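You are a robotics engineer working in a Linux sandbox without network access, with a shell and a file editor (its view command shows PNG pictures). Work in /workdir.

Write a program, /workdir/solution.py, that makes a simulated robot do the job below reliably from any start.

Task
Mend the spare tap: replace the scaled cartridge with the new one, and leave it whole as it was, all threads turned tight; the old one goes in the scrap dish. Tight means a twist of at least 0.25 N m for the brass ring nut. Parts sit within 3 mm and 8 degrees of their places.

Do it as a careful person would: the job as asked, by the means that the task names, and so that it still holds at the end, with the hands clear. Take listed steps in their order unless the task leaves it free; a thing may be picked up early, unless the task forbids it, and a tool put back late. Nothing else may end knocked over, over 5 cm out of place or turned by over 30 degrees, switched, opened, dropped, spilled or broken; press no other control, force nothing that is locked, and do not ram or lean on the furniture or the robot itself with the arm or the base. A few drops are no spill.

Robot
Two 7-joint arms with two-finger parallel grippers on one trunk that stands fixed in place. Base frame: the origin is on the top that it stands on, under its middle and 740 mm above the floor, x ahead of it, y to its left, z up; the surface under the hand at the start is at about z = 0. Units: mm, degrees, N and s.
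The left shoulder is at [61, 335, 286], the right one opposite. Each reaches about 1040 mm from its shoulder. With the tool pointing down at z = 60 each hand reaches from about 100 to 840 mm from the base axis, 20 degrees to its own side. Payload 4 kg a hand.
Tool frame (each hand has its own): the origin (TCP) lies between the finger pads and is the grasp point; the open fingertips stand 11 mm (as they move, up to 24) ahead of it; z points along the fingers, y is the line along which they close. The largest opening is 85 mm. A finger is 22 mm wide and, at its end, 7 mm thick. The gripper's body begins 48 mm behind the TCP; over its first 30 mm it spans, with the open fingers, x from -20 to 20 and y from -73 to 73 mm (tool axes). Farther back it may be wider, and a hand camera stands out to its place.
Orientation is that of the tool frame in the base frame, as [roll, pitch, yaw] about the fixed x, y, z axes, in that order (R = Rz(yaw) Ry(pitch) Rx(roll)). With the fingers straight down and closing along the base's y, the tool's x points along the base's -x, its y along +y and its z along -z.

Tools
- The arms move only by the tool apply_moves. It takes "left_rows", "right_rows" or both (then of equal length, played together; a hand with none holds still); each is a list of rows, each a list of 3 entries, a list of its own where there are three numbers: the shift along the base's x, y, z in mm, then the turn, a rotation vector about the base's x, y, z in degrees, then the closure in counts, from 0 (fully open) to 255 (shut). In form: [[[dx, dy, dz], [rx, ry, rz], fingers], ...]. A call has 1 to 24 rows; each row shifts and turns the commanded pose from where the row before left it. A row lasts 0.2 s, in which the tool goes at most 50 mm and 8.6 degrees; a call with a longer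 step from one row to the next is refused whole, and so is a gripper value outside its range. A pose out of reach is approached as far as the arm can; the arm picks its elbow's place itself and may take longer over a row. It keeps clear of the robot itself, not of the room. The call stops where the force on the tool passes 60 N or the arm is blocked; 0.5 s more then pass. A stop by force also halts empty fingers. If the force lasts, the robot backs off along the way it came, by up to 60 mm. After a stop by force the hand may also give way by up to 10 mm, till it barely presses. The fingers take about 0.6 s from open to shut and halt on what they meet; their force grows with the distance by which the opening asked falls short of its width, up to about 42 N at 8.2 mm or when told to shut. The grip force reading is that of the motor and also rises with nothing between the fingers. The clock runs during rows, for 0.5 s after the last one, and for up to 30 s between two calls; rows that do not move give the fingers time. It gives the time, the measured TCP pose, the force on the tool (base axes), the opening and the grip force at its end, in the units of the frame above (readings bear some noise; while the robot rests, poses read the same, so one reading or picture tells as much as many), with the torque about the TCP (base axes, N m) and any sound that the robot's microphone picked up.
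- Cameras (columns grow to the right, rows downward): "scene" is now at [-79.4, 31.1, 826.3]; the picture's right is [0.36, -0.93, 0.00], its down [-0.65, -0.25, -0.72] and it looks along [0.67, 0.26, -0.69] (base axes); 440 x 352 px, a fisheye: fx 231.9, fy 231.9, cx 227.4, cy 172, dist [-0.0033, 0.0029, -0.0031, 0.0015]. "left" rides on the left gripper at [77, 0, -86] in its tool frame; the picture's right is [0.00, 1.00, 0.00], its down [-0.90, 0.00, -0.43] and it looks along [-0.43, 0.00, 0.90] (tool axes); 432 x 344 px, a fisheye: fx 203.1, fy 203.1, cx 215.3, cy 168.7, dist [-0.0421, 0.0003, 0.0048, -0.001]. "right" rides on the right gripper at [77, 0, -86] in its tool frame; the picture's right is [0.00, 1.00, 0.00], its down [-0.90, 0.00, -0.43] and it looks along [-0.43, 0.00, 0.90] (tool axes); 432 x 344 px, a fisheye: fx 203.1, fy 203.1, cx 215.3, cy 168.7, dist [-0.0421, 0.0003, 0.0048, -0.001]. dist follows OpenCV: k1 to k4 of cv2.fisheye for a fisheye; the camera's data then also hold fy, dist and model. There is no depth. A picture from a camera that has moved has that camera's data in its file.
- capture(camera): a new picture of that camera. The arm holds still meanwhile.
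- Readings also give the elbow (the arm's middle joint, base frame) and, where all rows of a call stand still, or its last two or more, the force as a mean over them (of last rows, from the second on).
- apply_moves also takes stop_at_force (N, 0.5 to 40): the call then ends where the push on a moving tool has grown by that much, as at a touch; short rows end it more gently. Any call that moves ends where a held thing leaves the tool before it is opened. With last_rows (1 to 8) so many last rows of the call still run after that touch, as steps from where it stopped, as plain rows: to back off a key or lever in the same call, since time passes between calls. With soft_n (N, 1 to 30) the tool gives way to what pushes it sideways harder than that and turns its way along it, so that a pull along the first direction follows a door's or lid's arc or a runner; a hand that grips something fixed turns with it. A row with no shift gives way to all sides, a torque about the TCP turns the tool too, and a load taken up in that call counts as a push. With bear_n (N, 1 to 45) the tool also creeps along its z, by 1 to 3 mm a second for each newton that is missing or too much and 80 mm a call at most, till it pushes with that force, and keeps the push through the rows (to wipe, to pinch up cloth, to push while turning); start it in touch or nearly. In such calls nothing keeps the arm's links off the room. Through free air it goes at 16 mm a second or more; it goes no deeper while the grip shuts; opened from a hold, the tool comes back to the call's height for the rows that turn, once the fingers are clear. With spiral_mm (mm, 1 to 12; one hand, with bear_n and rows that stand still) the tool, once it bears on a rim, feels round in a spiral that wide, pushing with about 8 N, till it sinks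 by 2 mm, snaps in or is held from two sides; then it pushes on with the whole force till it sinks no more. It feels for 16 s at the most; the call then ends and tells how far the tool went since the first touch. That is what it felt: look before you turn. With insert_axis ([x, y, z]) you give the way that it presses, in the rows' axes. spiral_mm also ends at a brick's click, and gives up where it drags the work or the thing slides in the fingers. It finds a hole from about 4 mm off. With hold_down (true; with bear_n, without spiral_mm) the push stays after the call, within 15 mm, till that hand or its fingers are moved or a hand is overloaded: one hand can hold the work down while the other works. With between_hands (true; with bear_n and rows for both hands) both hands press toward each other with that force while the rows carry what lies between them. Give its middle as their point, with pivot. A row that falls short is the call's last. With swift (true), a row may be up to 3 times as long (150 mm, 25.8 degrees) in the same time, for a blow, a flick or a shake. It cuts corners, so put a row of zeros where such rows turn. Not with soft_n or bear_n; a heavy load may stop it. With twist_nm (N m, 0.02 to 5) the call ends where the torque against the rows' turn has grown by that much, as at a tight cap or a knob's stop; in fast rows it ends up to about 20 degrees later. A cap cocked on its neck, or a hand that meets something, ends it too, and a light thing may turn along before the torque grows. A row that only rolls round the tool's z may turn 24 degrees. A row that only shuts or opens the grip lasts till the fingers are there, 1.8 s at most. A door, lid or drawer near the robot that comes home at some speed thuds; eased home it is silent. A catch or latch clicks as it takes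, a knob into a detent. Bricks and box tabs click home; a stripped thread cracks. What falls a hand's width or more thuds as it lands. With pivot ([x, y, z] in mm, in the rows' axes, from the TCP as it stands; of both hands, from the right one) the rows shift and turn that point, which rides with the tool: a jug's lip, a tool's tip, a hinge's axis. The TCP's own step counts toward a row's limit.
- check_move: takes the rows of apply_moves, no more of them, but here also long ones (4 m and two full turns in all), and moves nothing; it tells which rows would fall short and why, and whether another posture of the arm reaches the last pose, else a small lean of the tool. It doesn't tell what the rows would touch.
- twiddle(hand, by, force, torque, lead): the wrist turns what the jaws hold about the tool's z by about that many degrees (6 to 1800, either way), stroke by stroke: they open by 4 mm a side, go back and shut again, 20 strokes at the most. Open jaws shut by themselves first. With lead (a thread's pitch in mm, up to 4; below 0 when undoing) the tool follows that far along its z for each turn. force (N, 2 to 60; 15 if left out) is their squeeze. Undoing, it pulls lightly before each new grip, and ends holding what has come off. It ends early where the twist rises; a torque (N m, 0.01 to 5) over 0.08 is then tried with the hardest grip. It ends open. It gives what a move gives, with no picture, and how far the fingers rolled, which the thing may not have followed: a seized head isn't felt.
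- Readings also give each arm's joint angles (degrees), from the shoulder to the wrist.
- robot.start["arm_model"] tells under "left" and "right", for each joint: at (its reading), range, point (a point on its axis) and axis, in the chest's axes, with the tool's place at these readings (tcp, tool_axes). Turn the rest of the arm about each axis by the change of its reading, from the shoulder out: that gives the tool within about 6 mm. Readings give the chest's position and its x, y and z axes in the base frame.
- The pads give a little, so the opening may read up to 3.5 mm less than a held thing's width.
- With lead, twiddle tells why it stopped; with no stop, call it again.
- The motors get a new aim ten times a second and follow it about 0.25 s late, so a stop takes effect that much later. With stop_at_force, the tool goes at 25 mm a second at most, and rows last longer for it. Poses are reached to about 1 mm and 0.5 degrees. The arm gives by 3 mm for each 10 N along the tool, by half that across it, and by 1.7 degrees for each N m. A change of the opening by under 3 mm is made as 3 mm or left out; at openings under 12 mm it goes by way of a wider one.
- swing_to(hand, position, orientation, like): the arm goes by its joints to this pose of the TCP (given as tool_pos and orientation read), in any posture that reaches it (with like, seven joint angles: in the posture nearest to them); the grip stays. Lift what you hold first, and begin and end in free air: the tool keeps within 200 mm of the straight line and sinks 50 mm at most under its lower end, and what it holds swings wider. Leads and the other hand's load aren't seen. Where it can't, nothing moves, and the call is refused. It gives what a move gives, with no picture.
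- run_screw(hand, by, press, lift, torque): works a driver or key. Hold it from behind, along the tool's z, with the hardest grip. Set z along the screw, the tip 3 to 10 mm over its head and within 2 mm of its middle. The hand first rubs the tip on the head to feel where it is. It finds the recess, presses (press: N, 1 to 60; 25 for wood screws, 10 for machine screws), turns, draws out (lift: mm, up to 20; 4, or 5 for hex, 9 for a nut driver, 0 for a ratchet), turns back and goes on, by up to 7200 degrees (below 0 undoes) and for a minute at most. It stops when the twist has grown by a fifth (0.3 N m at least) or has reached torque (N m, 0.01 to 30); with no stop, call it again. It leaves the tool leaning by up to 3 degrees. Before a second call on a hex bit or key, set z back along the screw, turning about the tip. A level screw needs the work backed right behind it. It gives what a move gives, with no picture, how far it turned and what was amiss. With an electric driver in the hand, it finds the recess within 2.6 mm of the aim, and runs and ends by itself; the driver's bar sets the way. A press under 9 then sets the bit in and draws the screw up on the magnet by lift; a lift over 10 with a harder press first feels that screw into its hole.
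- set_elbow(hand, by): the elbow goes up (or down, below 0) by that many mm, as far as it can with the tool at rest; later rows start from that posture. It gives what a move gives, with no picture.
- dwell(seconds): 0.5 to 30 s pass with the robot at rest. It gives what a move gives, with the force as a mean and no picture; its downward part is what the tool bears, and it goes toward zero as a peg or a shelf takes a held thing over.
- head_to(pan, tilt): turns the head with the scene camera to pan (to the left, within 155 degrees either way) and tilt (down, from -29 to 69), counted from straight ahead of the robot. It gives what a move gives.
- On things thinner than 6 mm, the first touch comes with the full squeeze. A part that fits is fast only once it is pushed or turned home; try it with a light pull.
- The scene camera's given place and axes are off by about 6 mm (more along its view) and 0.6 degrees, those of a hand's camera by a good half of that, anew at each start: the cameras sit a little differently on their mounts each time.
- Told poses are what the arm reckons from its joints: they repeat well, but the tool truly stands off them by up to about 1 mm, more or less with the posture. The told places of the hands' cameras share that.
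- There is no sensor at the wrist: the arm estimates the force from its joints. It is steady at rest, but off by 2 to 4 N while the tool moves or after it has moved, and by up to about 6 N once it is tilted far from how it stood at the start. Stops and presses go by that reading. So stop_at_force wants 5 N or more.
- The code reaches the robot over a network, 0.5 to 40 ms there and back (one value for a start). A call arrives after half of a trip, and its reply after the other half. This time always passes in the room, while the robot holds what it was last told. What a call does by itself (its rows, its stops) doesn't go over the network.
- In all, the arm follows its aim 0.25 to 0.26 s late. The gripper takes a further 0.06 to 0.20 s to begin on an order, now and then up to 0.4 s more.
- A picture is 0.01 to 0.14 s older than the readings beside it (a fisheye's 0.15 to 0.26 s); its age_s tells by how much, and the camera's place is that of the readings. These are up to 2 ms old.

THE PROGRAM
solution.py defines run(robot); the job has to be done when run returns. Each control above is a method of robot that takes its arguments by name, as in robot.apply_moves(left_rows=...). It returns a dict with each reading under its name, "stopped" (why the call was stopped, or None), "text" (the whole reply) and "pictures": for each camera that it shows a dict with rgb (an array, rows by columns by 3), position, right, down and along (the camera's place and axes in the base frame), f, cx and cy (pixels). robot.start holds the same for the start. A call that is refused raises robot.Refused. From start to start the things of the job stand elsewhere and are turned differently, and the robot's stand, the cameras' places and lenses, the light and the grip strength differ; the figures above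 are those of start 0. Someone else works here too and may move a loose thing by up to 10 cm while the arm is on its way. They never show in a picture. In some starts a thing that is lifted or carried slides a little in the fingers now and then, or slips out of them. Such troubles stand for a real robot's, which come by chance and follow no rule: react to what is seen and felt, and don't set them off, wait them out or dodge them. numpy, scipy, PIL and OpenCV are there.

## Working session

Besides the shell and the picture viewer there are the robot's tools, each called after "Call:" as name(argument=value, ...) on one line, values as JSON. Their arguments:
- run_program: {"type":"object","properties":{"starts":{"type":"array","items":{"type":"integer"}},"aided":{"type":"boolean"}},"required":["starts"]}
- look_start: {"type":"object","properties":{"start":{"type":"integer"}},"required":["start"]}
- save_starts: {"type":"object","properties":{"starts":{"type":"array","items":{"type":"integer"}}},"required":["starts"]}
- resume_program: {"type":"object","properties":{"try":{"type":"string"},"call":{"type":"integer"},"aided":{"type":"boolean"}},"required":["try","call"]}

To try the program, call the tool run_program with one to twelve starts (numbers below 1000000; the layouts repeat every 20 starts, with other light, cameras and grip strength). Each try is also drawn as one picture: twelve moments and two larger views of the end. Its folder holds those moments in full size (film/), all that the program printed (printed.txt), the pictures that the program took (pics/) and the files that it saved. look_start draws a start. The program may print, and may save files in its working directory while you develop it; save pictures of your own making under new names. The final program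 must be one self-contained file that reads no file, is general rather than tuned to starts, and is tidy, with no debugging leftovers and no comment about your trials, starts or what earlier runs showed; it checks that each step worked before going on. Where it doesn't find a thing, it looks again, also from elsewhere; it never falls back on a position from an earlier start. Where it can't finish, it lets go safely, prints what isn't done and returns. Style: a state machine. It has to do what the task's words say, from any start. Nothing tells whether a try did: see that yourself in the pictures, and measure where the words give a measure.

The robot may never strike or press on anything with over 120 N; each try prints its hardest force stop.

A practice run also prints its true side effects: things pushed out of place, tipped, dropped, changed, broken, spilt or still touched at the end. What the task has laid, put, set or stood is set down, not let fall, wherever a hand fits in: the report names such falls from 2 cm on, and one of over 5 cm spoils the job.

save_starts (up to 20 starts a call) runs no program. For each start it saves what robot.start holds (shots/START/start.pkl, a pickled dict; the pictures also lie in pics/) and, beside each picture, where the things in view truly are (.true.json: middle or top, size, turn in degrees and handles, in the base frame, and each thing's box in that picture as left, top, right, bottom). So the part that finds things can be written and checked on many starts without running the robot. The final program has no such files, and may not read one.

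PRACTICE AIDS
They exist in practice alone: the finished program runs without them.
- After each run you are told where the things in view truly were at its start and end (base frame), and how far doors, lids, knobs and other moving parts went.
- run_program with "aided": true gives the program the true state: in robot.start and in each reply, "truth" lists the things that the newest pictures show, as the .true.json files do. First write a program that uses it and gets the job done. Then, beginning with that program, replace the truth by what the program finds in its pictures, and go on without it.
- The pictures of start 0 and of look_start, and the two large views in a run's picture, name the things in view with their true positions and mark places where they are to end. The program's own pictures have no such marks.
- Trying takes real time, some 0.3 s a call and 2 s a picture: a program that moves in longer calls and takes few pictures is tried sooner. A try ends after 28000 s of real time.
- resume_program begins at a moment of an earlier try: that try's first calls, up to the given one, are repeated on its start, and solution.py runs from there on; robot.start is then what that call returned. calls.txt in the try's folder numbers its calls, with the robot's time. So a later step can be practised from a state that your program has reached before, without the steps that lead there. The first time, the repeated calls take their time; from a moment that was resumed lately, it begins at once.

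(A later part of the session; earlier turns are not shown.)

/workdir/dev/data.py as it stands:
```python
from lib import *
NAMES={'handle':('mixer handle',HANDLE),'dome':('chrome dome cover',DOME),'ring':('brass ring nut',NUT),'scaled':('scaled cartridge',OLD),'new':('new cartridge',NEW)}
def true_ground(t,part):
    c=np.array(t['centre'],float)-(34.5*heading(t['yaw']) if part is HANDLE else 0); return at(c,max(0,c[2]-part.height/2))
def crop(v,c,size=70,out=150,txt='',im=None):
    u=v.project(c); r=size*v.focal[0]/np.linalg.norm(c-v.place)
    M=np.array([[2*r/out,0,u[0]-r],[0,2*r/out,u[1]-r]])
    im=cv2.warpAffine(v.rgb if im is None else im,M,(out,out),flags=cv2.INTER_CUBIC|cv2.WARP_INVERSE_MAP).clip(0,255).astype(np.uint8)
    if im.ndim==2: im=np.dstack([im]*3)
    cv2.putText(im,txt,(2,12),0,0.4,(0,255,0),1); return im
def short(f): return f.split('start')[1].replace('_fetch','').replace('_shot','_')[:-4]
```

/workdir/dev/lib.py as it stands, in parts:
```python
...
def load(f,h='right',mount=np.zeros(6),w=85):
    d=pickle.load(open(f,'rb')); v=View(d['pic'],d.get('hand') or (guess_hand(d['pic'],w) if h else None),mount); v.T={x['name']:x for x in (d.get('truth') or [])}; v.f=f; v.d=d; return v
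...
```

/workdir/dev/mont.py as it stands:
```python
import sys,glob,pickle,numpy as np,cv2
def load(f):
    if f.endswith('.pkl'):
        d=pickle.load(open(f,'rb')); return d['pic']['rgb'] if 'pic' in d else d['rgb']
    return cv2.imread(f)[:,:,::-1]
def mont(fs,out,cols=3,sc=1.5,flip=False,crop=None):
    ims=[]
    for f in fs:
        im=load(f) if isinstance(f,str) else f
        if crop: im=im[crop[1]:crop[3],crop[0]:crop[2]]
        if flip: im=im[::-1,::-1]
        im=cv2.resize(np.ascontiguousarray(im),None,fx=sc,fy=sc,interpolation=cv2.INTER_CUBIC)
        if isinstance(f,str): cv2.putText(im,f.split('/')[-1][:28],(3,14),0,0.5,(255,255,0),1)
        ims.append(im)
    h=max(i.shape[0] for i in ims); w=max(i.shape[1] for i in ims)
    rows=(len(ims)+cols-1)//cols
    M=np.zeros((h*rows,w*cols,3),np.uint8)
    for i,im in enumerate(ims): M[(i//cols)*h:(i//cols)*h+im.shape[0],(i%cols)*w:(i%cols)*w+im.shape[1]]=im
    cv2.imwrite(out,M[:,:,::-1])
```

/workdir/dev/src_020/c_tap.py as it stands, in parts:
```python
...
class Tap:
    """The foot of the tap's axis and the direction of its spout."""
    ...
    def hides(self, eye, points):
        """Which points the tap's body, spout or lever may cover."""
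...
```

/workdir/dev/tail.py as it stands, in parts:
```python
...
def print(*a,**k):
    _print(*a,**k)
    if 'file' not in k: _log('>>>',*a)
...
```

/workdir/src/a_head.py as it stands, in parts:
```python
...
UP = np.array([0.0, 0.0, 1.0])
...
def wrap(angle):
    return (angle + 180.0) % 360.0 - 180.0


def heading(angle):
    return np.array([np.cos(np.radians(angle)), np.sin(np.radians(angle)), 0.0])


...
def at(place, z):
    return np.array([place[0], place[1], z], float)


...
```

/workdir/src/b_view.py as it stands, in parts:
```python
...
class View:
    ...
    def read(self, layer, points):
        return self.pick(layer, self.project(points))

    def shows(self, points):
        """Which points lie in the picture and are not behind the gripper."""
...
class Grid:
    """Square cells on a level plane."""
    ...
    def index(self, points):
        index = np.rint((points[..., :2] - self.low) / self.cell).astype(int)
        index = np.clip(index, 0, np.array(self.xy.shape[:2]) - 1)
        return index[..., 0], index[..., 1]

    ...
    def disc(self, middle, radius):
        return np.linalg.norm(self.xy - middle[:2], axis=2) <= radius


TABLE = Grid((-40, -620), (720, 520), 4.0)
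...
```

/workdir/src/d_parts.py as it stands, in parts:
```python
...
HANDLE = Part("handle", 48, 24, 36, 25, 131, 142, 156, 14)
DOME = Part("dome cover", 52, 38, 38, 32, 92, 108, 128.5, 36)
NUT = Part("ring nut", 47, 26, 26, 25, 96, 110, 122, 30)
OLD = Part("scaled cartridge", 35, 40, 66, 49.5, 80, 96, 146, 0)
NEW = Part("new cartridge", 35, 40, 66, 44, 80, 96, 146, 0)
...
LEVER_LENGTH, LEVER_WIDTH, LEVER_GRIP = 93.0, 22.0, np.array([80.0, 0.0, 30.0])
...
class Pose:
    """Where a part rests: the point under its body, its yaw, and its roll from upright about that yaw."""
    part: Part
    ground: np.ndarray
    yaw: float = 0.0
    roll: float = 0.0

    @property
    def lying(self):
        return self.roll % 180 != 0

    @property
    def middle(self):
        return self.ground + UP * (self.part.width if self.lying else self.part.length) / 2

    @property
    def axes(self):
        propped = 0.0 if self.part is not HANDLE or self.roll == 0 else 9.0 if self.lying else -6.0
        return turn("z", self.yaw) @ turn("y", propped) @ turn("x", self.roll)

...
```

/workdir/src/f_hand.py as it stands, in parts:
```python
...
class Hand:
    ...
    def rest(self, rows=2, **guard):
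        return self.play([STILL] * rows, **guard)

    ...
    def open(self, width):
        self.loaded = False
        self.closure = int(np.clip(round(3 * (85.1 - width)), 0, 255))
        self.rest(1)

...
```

View /workdir/pics/a.png

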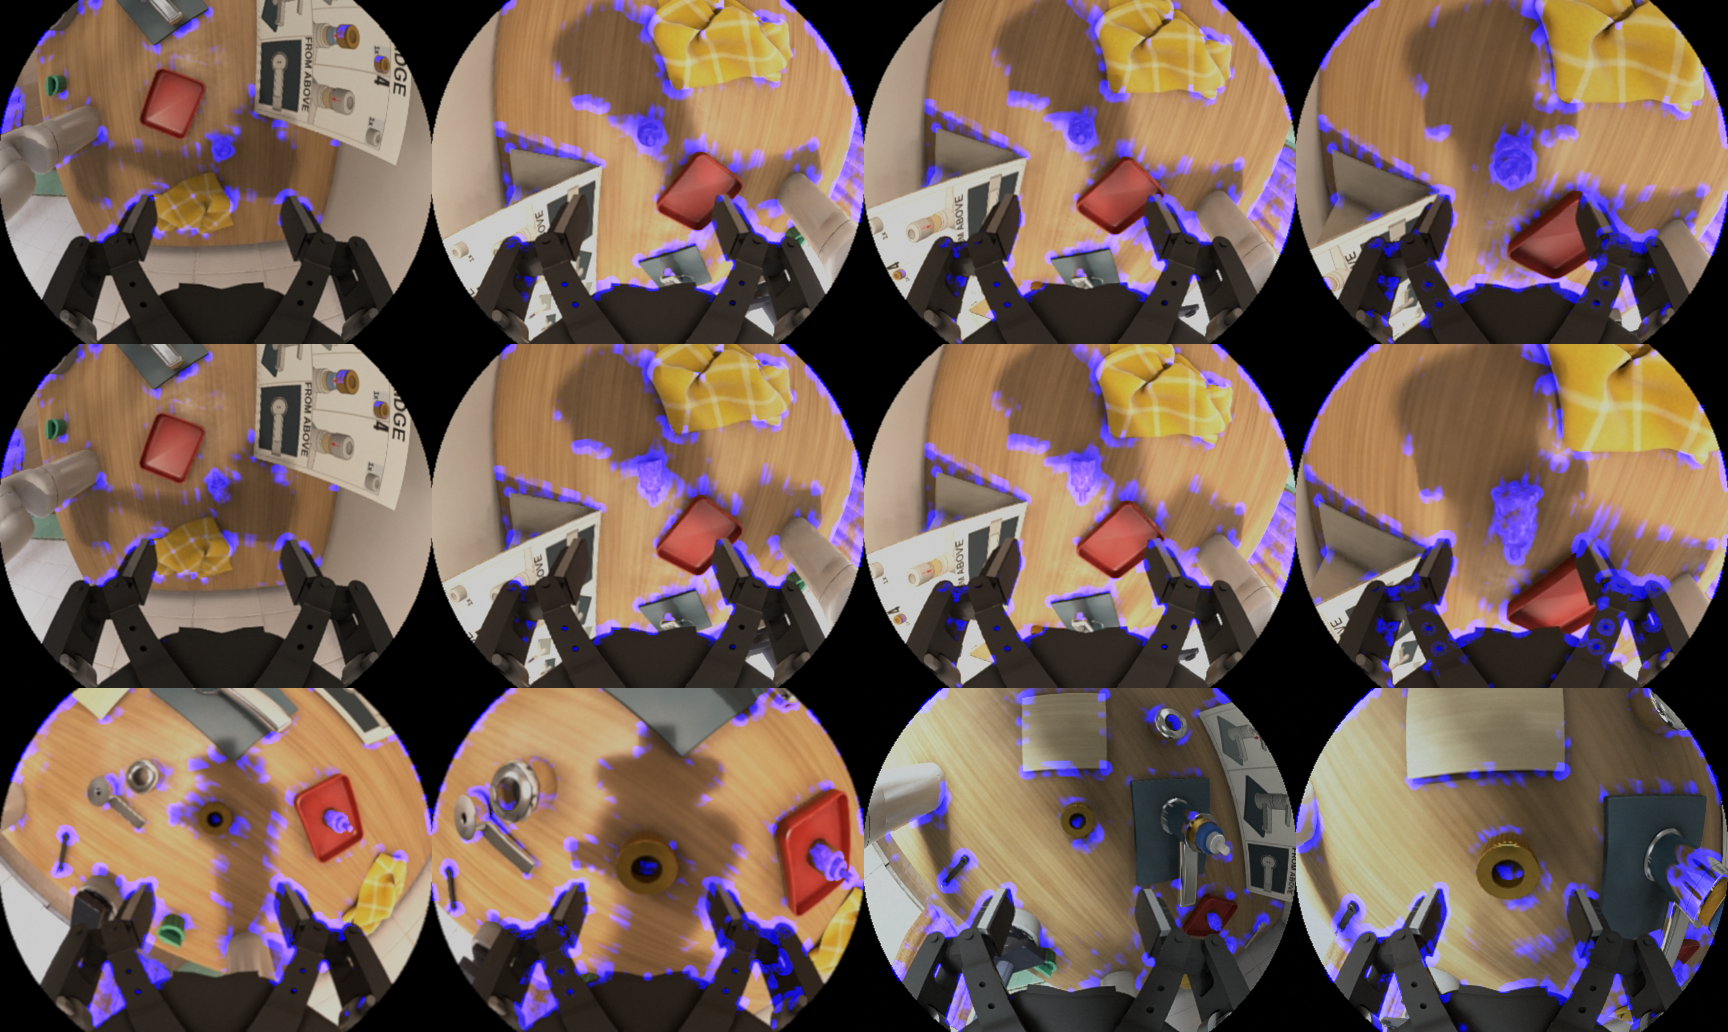

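```bash
cd /workdir && python3 - <<'E'
p='/workdir/src/d_parts.py'; s=open(p).read()
s+='''

def lathe(*profile):
    """Points on a turned surface, from its (radius, height) profile going up the outside, with their normals."""
    out = np.array([heading(angle) for angle in range(0, 360, 12)])
    points, normals = [], []
    for (r0, z0), (r1, z1) in zip(profile, profile[1:]):
        points += [r0 * out + z0 * UP, r1 * out + z1 * UP]
        normals += [((z1 - z0) * out + (r0 - r1) * UP) / np.hypot(r1 - r0, z1 - z0)] * 2
    return np.concatenate(points), np.concatenate(normals)


@dataclass
class Looks:
    """What tells a part in a picture."""
    colour: str         # a colour class of View
    rolls: tuple        # the ways it can come to rest
    body: tuple         # from lathe
    extras: tuple = ()  # more convex pieces in that colour
    hole: tuple = ()    # convex pieces that show another colour
    mirror: bool = False


LEVER = np.array([(x, y, z + thick) for x, z in ((22, 17), (LEVER_LENGTH, 30)) for y in (-11, 11) for thick in (0, 5)], float)
CARTRIDGE = lathe((0, 0), (17.5, 0), (17.5, 40), (0, 40))
STEM = (lathe((12, 40), (12, 48))[0], lathe((4.5, 48), (4.5, 66))[0])
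LOOKS = {
    HANDLE: Looks("grey", (0, 90, 180, 270), lathe((0, 0), (24, 0), (24, 16), (22, 20), (14, 23), (0, 24)), (LEVER,), mirror=True),
    DOME: Looks("grey", (0, 90, 180), lathe((0, 0), (26, 0), (26, 27), (23, 33), (13, 38)),
                hole=(lathe((13, 37), (13, 38))[0],), mirror=True),
    NUT: Looks("brass", (0, 90, 180), lathe((0, 0), (23.5, 0), (23.5, 26), (0, 26)), hole=(lathe((12.5, 25), (12.5, 26))[0],)),
    OLD: Looks("mottled", (0, 90), CARTRIDGE, STEM),
    NEW: Looks("blue", (0, 90), CARTRIDGE, hole=STEM),
}


class Patch:
    """A piece of a picture laid on a level plane, where a part's outline is tried against its colour."""

    LEVEL, RADIUS, CELL, RIM = 20.0, 135.0, 1.25, 11.0

    def __init__(self, view, part, middle, hidden):
        self.eye, self.looks = view.place, LOOKS[part]
        self.grid = Grid(middle - self.RADIUS, middle + self.RADIUS, self.CELL)
        points = self.grid.points(self.LEVEL)
        self.seen = (view.shows(points) & ~hidden[TABLE.index(points)]).astype(np.float32)
        self.colour = view.read(getattr(view, self.looks.colour), points) * self.seen
        self.pale = view.read(view.grey, points) * self.seen if part is NEW else None

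    def hulls(self, pieces):
        """The pieces' outlines on the plane, in sixteenths of a cell."""
        flat = [self.eye + (piece - self.eye) * ((self.LEVEL - self.eye[2]) / (piece[:, 2:] - self.eye[2])) for piece in pieces]
        return [cv2.convexHull(np.rint((piece[:, :2] - self.grid.low)[:, ::-1] * 16 / self.CELL).astype(np.int32)) for piece in flat]

    def paint(self, hulls, rim=0.0):
        mask = np.zeros(self.seen.shape, np.uint8)
        for hull in hulls:
            cv2.fillConvexPoly(mask, hull, 1, cv2.LINE_8, 4)
        if rim:
            cv2.polylines(mask, hulls, True, 1, int(2 * rim / self.CELL), cv2.LINE_8, 4)
        return mask

    def score(self, pose):
        """The overlap, from 0 to 1, of the colour with what the part would cover in this pose."""
        looks = self.looks
        body = pose.points(looks.body[0])
        if looks.mirror:    # where chrome mirrors the table it looks like the table
            normals, rays = looks.body[1] @ pose.axes.T, body - self.eye
            facing = (rays * normals).sum(axis=1)
            body = body[(facing < 0) & (rays[:, 2] - 2 * facing * normals[:, 2] > -0.25 * np.linalg.norm(rays, axis=1))]
        hulls = self.hulls([body] + [pose.points(piece) for piece in looks.extras])
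        cover, around = self.paint(hulls), self.paint(hulls, self.RIM)
        hole = self.paint(self.hulls([pose.points(piece) for piece in looks.hole]))
        if not pose.lying:
            cover &= ~hole

        def total(layer, mask):
            return cv2.mean(layer, mask)[0] * cv2.countNonZero(mask)

        shared, area = total(self.colour, cover), total(self.seen, cover)
        overlap = shared / (area + total(self.colour, around) - shared + 0.3 * (cv2.countNonZero(cover) - area) + 1e-6)
        if self.pale is not None:
            overlap *= 0.7 + 0.3 * cv2.mean(self.pale, hole & ~cover)[0]
        return overlap

    def refine(self, pose, steps):
        """Shift and turn the pose while its score grows."""
        best = self.score(pose)
        moves = [(heading(angle), 0.0) for angle in range(0, 360, 90)]
        if pose.lying or pose.part is HANDLE:
            moves += [(np.zeros(3), 2.0), (np.zeros(3), -2.0)]
        for step in steps:
            for _ in range(5):
                tries = [replace(pose, ground=pose.ground + step * shift, yaw=pose.yaw + step * spin) for shift, spin in moves]
                scores = [self.score(other) for other in tries]
                if max(scores) <= best:
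                    break
                best, pose = max(scores), tries[np.argmax(scores)]
        return replace(pose, score=best)


def blobs(view, part, hidden, within):
    """Places on the table where the part's colour stands out from what is around it."""
    points = TABLE.points(Patch.LEVEL)
    colour = view.read(getattr(view, LOOKS[part].colour), points) * (view.shows(points) & ~hidden)
    spread = part.width / 4 / TABLE.cell
    peak = (cv2.GaussianBlur(colour, (0, 0), 1.2 * spread) - cv2.GaussianBlur(colour, (0, 0), 3 * spread)) * within
    for _ in range(4):
        cell = np.unravel_index(peak.argmax(), peak.shape)
        if peak[cell] < 0.1:
            return
        yield points[cell]
        peak[TABLE.disc(points[cell], 30)] = 0


def find_part(view, part, hidden, within, floor):
    """The pose that best explains the picture, or None.

    hidden, within and floor are layers on TABLE: what something else covers in this view,
    where to look, and how high a part would rest.
    """
    found = []
    for blob in blobs(view, part, hidden, within):
        patch = Patch(view, part, blob, hidden)
        for roll in LOOKS[part].rolls:
            pose = Pose(part, at(blob, floor[TABLE.index(blob)]), 0.0, roll)
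            rise = pose.top - 12 - Patch.LEVEL
            pose.ground[:2] += (view.place - blob)[:2] * rise / (view.place[2] - Patch.LEVEL)
            yaws = range(0, 360, 15) if pose.lying or part is HANDLE else [0]
            pose = max((replace(pose, yaw=float(yaw)) for yaw in yaws), key=patch.score)
            found.append((patch.refine(pose, (5, 2.5)), patch))
    found.sort(key=lambda pair: -pair[0].score)
    best = max((patch.refine(pose, (1.2, 0.6)) for pose, patch in found[:2]), key=lambda pose: pose.score, default=None)
    return best if best and best.score > 0.45 else None
'''
s=s.replace("    roll: float = 0.0\n","    roll: float = 0.0\n    score: float = 1.0\n")
open(p,'w').write(s)
E
cat > dev/t11.py <<'E'
from data import *
import lib
def context(v,d,key):
    hidden=np.zeros(TABLE.xy.shape[:2],bool); P=TABLE.points(20)
    if d['tap']: hidden|=Tap(*d['tap']).hides(v.place,P)
    return hidden
def cases():
    for r in sorted(glob.glob('runs/020_start*'))+['runs/017_start1']+sorted(glob.glob('runs/022_start*')):
        for f in sorted(glob.glob(r+'/v*fetch*.pkl')+glob.glob(r+'/v*shot*.pkl')):
            d=pickle.load(open(f,'rb'))
            if d['load']: continue
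            key=f.split('_')[-1][:-4]; name,part=NAMES[key]; t={x['name']:x for x in d['truth'] or []}.get(name)
            if 'where' in d:
                w=d['where'][part.name]
                if isinstance(w,str): continue
                p=Pose(part,np.array(w[0]),w[1],w[2])
                if t:
                    if part is HANDLE: p.yaw=t['yaw']
                    p.ground[:2]+=(t['centre']-p.points(np.array([34.5*(part is HANDLE),0,part.height/2])))[:2]
            elif t: p=Pose(part,true_ground(t,part),t['yaw'],0)
            else: continue
            yield f,d,p,bool(t)
if __name__=='__main__':
    res=[]
    for f,d,p,sure in cases():
        if sys.argv[1:] and not any(k in f for k in sys.argv[1:]): continue
        v=load(f,mount=d['mount']); t0=time.time()
        q=find_part(v,p.part,context(v,d,0),TABLE.disc(p.ground,130),np.full(TABLE.xy.shape[:2],p.ground[2]))
        e=q and (q.ground-p.ground)[:2]@np.array([v.hand[1][:2,0],v.hand[1][:2,1]]).T
        res.append((f,p,q,e,v.hand[0][2],time.time()-t0,sure))
    pickle.dump([(f,p.part.name,p.ground,p.yaw,p.roll,q and (q.ground,q.yaw,q.roll,q.score)) for f,p,q,*_ in res],open('dev/res.pkl','wb'))
    for part in (HANDLE,DOME,NUT,OLD,NEW):
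      for roll in (0,90,180,270):
        for lo,hi in ((250,500),(150,250),(55,150),(0,55)):
            R=[r for r in res if r[1].part is part and r[1].roll==roll and lo<=r[4]<hi]
            if not R: continue
            ok=[r for r in R if r[2] and r[2].roll==roll and np.linalg.norm(r[3])<10]
            E=np.array([r[3] for r in ok]).reshape(-1,2); Y=np.array([wrap(r[2].yaw-r[1].yaw) for r in ok]) if part is HANDLE or roll==90 else np.zeros(1)
            print(part.name[:6],roll,'z',lo,f'{len(ok)}/{len(R)}',*((E.mean(0).round(1),np.abs(E).max(0).round(1),'yaw',np.abs(Y).max().round(),'sc',round(min(r[2].score for r in ok),2),round(np.median([r[2].score for r in ok]),2)) if ok else ()),'t',round(np.mean([r[5] for r in R]),1),[(short(r[0]).split('_')[0],r[2] and (int(r[2].roll),int(np.linalg.norm(r[3])),round(r[2].score,2))) for r in R if not any(r is o for o in ok)][:4])
E
time python3 dev/t11.py
```

```text
handle 0 z 250 3/3 [-0.  1.] [1.1 2.9] yaw 1.0 sc 0.8 0.85 t 0.3 []
handle 0 z 150 12/13 [ 2.2 -0.5] [3.8 2.5] yaw 1.0 sc 0.71 0.88 t 0.3 [('16/v319', (180, 1, 0.81))]
handle 0 z 55 10/10 [ 2.1 -0.2] [3.9 1.6] yaw 1.0 sc 0.86 0.87 t 0.3 []
handle 0 z 0 0/7 t 0.3 [('13/v305', (90, 106, 0.77)), ('16/v324', (180, 0, 0.77)), ('2/v357', (180, 1, 0.76)), ('3/v307', (180, 1, 0.77))]
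handle 90 z 250 0/3 t 0.3 [('1/v109', (0, 115, 0.6)), ('3/v112', (270, 4, 0.56)), ('8/v111', (180, 105, 0.63))]
handle 90 z 150 9/9 [0.3 0.5] [1.7 1.2] yaw 1.0 sc 0.69 0.83 t 0.3 []
handle 90 z 55 6/6 [1.2 0.9] [3.3 1.1] yaw 1.0 sc 0.84 0.86 t 0.3 []
handle 90 z 0 3/3 [2.9 0.3] [4.1 0.8] yaw 4.0 sc 0.81 0.82 t 0.3 []
handle 180 z 250 3/3 [ 0.2 -1.4] [0.2 1.6] yaw 1.0 sc 0.74 0.81 t 0.3 []
handle 180 z 150 9/9 [0.3 0.6] [1.8 1.3] yaw 1.0 sc 0.8 0.85 t 0.3 []
handle 180 z 55 6/6 [-0.   0.4] [1.2 1.1] yaw 1.0 sc 0.84 0.87 t 0.3 []
handle 180 z 0 3/3 [0.5 0.5] [1.4 0.7] yaw 1.0 sc 0.83 0.85 t 0.4 []
handle 270 z 250 1/3 [-0.9 -0. ] [0.9 0. ] yaw 0.0 sc 0.76 0.76 t 0.3 [('1/v161', (180, 113, 0.59)), ('8/v165', (180, 105, 0.63))]
handle 270 z 150 9/9 [-0.2  0.4] [2.5 1.6] yaw 4.0 sc 0.7 0.84 t 0.3 []
handle 270 z 55 6/6 [0.3 0.3] [1. 1.] yaw 1.0 sc 0.84 0.86 t 0.3 []
handle 270 z 0 3/3 [1.8 1.3] [3.1 2.4] yaw 2.0 sc 0.74 0.82 t 0.3 []
dome c 0 z 250 2/3 [ 0.3 -1.6] [0.7 2.4] yaw 0.0 sc 0.66 0.67 t 0.2 [('8/v257', (90, 7, 0.76))]
dome c 0 z 150 2/19 [0.6 1.2] [0.9 1.4] yaw 0.0 sc 0.66 0.67 t 0.2 [('13/v264', (90, 7, 0.74)), ('2/v317', (90, 6, 0.73)), ('27/v264', (90, 115, 0.71)), ('3/v267', (90, 8, 0.76))]
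dome c 0 z 55 10/16 [0.9 1.3] [3.2 7. ] yaw 0.0 sc 0.69 0.71 t 0.2 [('13/v266', (180, 119, 0.72)), ('16/v286', (90, 81, 0.66)), ('27/v266', (90, 121, 0.74)), ('34/v272', (90, 10, 0.71))]
dome c 0 z 0 2/12 [0.5 1.7] [0.8 2.1] yaw 0.0 sc 0.7 0.72 t 0.2 [('16/v289', (90, 107, 0.69)), ('2/v322', (90, 98, 0.74)), ('27/v269', (90, 120, 0.7)), ('34/v275', (90, 103, 0.73))]
dome c 90 z 250 2/2 [5.  2.6] [6.4 4.7] yaw 179.0 sc 0.8 0.84 t 0.2 []
dome c 90 z 150 4/4 [ 2.7 -1.7] [4.6 4.4] yaw 180.0 sc 0.74 0.81 t 0.2 []
dome c 90 z 55 1/2 [4.7 0.2] [4.7 0.2] yaw 91.0 sc 0.69 0.69 t 0.2 [('8/v298', (90, 109, 0.77))]
dome c 180 z 250 1/2 [ 0.9 -3.1] [0.9 3.1] yaw 0.0 sc 0.68 0.68 t 0.2 [('8/v319', (90, 139, 0.74))]
dome c 180 z 150 3/6 [-0.6  0.9] [1.8 1.7] yaw 0.0 sc 0.7 0.75 t 0.2 [('8/v323', (90, 131, 0.73)), ('8/v326', (90, 7, 0.75)), ('8/v334', (90, 131, 0.75))]
dome c 180 z 55 2/3 [0.8 0.2] [1.2 0.5] yaw 0.0 sc 0.75 0.75 t 0.2 [('8/v329', (90, 110, 0.77))]
dome c 180 z 0 0/1 t 0.2 [('1/v330', (90, 110, 0.7))]
ring n 0 z 250 0/2 t 0.2 [('1/v449', (180, 2, 0.75)), ('8/v399', (180, 1, 0.75))]
ring n 0 z 150 2/15 [ 1.9 -0.3] [2.5 0.8] yaw 0.0 sc 0.64 0.64 t 0.2 [('0/v220', (90, 8, 0.64)), ('13/v174', (90, 136, 0.69)), ('13/v180', (90, 78, 0.67)), ('2/v181', (90, 110, 0.69))]
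ring n 0 z 55 1/13 [ 0.4 -1.9] [0.4 1.9] yaw 0.0 sc 0.78 0.78 t 0.2 [('13/v176', (0, 27, 0.79)), ('13/v182', (90, 6, 0.76)), ('16/v196', (90, 9, 0.75)), ('2/v183', (90, 8, 0.75))]
ring n 0 z 0 0/10 t 0.2 [('0/v225', (90, 11, 0.81)), ('13/v185', (90, 11, 0.83)), ('16/v199', (90, 15, 0.82)), ('2/v186', (90, 14, 0.81))]
ring n 90 z 250 1/1 [ 1.1 -1.6] [1.1 1.6] yaw 2.0 sc 0.79 0.79 t 0.2 []
ring n 90 z 150 2/2 [-0.3  0.7] [1.7 1.7] yaw 1.0 sc 0.88 0.9 t 0.1 []
ring n 90 z 55 1/1 [ 0.3 -0.7] [0.3 0.7] yaw 3.0 sc 0.92 0.92 t 0.2 []
ring n 180 z 250 1/1 [ 0.5 -1. ] [0.5 1. ] yaw 0.0 sc 0.81 0.81 t 0.2 []
ring n 180 z 150 3/3 [-0.9 -0.1] [1.6 0.6] yaw 0.0 sc 0.81 0.82 t 0.2 []
ring n 180 z 55 1/1 [ 0.6 -0.5] [0.6 0.5] yaw 0.0 sc 0.84 0.84 t 0.2 []
scaled 0 z 250 0/1 t 0.2 [('1/v554', (90, 4, 0.68))]
scaled 0 z 150 0/2 t 0.2 [('1/v558', (90, 6, 0.66)), ('1/v561', (90, 5, 0.65))]
scaled 0 z 55 1/1 [0.6 0.2] [0.6 0.2] yaw 0.0 sc 0.77 0.77 t 0.2 []
scaled 90 z 250 0/1 t 0.2 [('1/v585', (90, 24, 0.68))]
scaled 90 z 150 1/3 [ 1.1 -2.3] [1.1 2.3] yaw 1.0 sc 0.68 0.68 t 0.2 [('1/v589', (90, 18, 0.61)), ('1/v592', (90, 16, 0.62))]
scaled 90 z 55 2/2 [ 2.3 -0.9] [3.5 1.9] yaw 2.0 sc 0.75 0.79 t 0.2 []
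scaled 90 z 0 1/1 [ 2.5 -0.1] [2.5 0.1] yaw 0.0 sc 0.78 0.78 t 0.2 []
new ca 0 z 150 11/17 [-1.3  0.8] [3.  1.8] yaw 0.0 sc 0.46 0.49 t 0.1 [('0/v162', None), ('0/v188', None), ('13/v142', None), ('27/v148', None)]
new ca 0 z 55 13/16 [-0.9  0.3] [2.6 1.3] yaw 0.0 sc 0.57 0.61 t 0.1 [('0/v164', (0, 28, 0.65)), ('5/v149', None), ('1/v209', None)]
new ca 0 z 0 15/15 [1.9 0.1] [7.  3.5] yaw 0.0 sc 0.49 0.6 t 0.1 []
real	1m5.163s
user	1m4.130s
sys	0m0.515s
```

```bash
cd /workdir && cat > dev/t12.py <<'E'
from t11 import *
want=sys.argv[1:]; ims=[]
for f,d,p,sure in cases():
    if not any(short(f).startswith(k) for k in want): continue
    v=load(f,mount=d['mount']); hid=context(v,d,0)
    q=find_part(v,p.part,hid,TABLE.disc(p.ground,130),np.full(TABLE.xy.shape[:2],p.ground[2]))
    pa=Patch(v,p.part,p.ground,hid); pr=pa.refine(p,(2,1))
    rgb=v.read(v.rgb,pa.grid.points(20)).clip(0,255).astype(np.uint8)
    im=np.dstack([pa.colour*200+0*pa.seen]*3); im[...,2]+=60*(1-pa.seen); im=im.astype(np.uint8)
    for z,c in ((pr,(0,255,0)),(q,(255,0,0))):
        if z:
            m=pa.cover(z)[0]; im[(m-cv2.erode(m,np.ones((3,3))))>0]=c
    cv2.putText(rgb,short(f),(2,12),0,0.4,(0,255,0),1); cv2.putText(im,f'{pr.score:.2f} {q and round(q.score,2)} {q and q.roll}',(2,12),0,0.4,(255,255,0),1)
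    ims+=[rgb,im]
mont(ims,'pics/a.png',8,1)
E
python3 - <<'E'
p='/workdir/src/d_parts.py'; s=open(p).read()
s=s.replace('''    def score(self, pose):
        """The overlap, from 0 to 1, of the colour with what the part would cover in this pose."""
        looks''','''    def cover(self, pose):
        """Masks of where the part would show its colour in this pose, of its hole, and of its surroundings."""
        looks''')
s=s.replace('''        if not pose.lying:
            cover &= ~hole

''','''        return cover if pose.lying else cover & ~hole, hole, around

    def score(self, pose):
        """The overlap, from 0 to 1, of the colour with what the part would cover in this pose."""
        cover, hole, around = self.cover(pose)

''')
open(p,'w').write(s)
E
rm -f pics/a.png; python3 dev/t12.py 13/v264 27/v264 13/v266 16/v286 2/v322 8/v298 8/v326 8/v329 1/v330 1/v449 0/v220 13/v174 16/v196 0/v225 2/v181 1/v558 1/v589 0/v162 5/v149 16/v319 2/v357 13/v305 1/v109 27/v148
```

```text
(no output)
```

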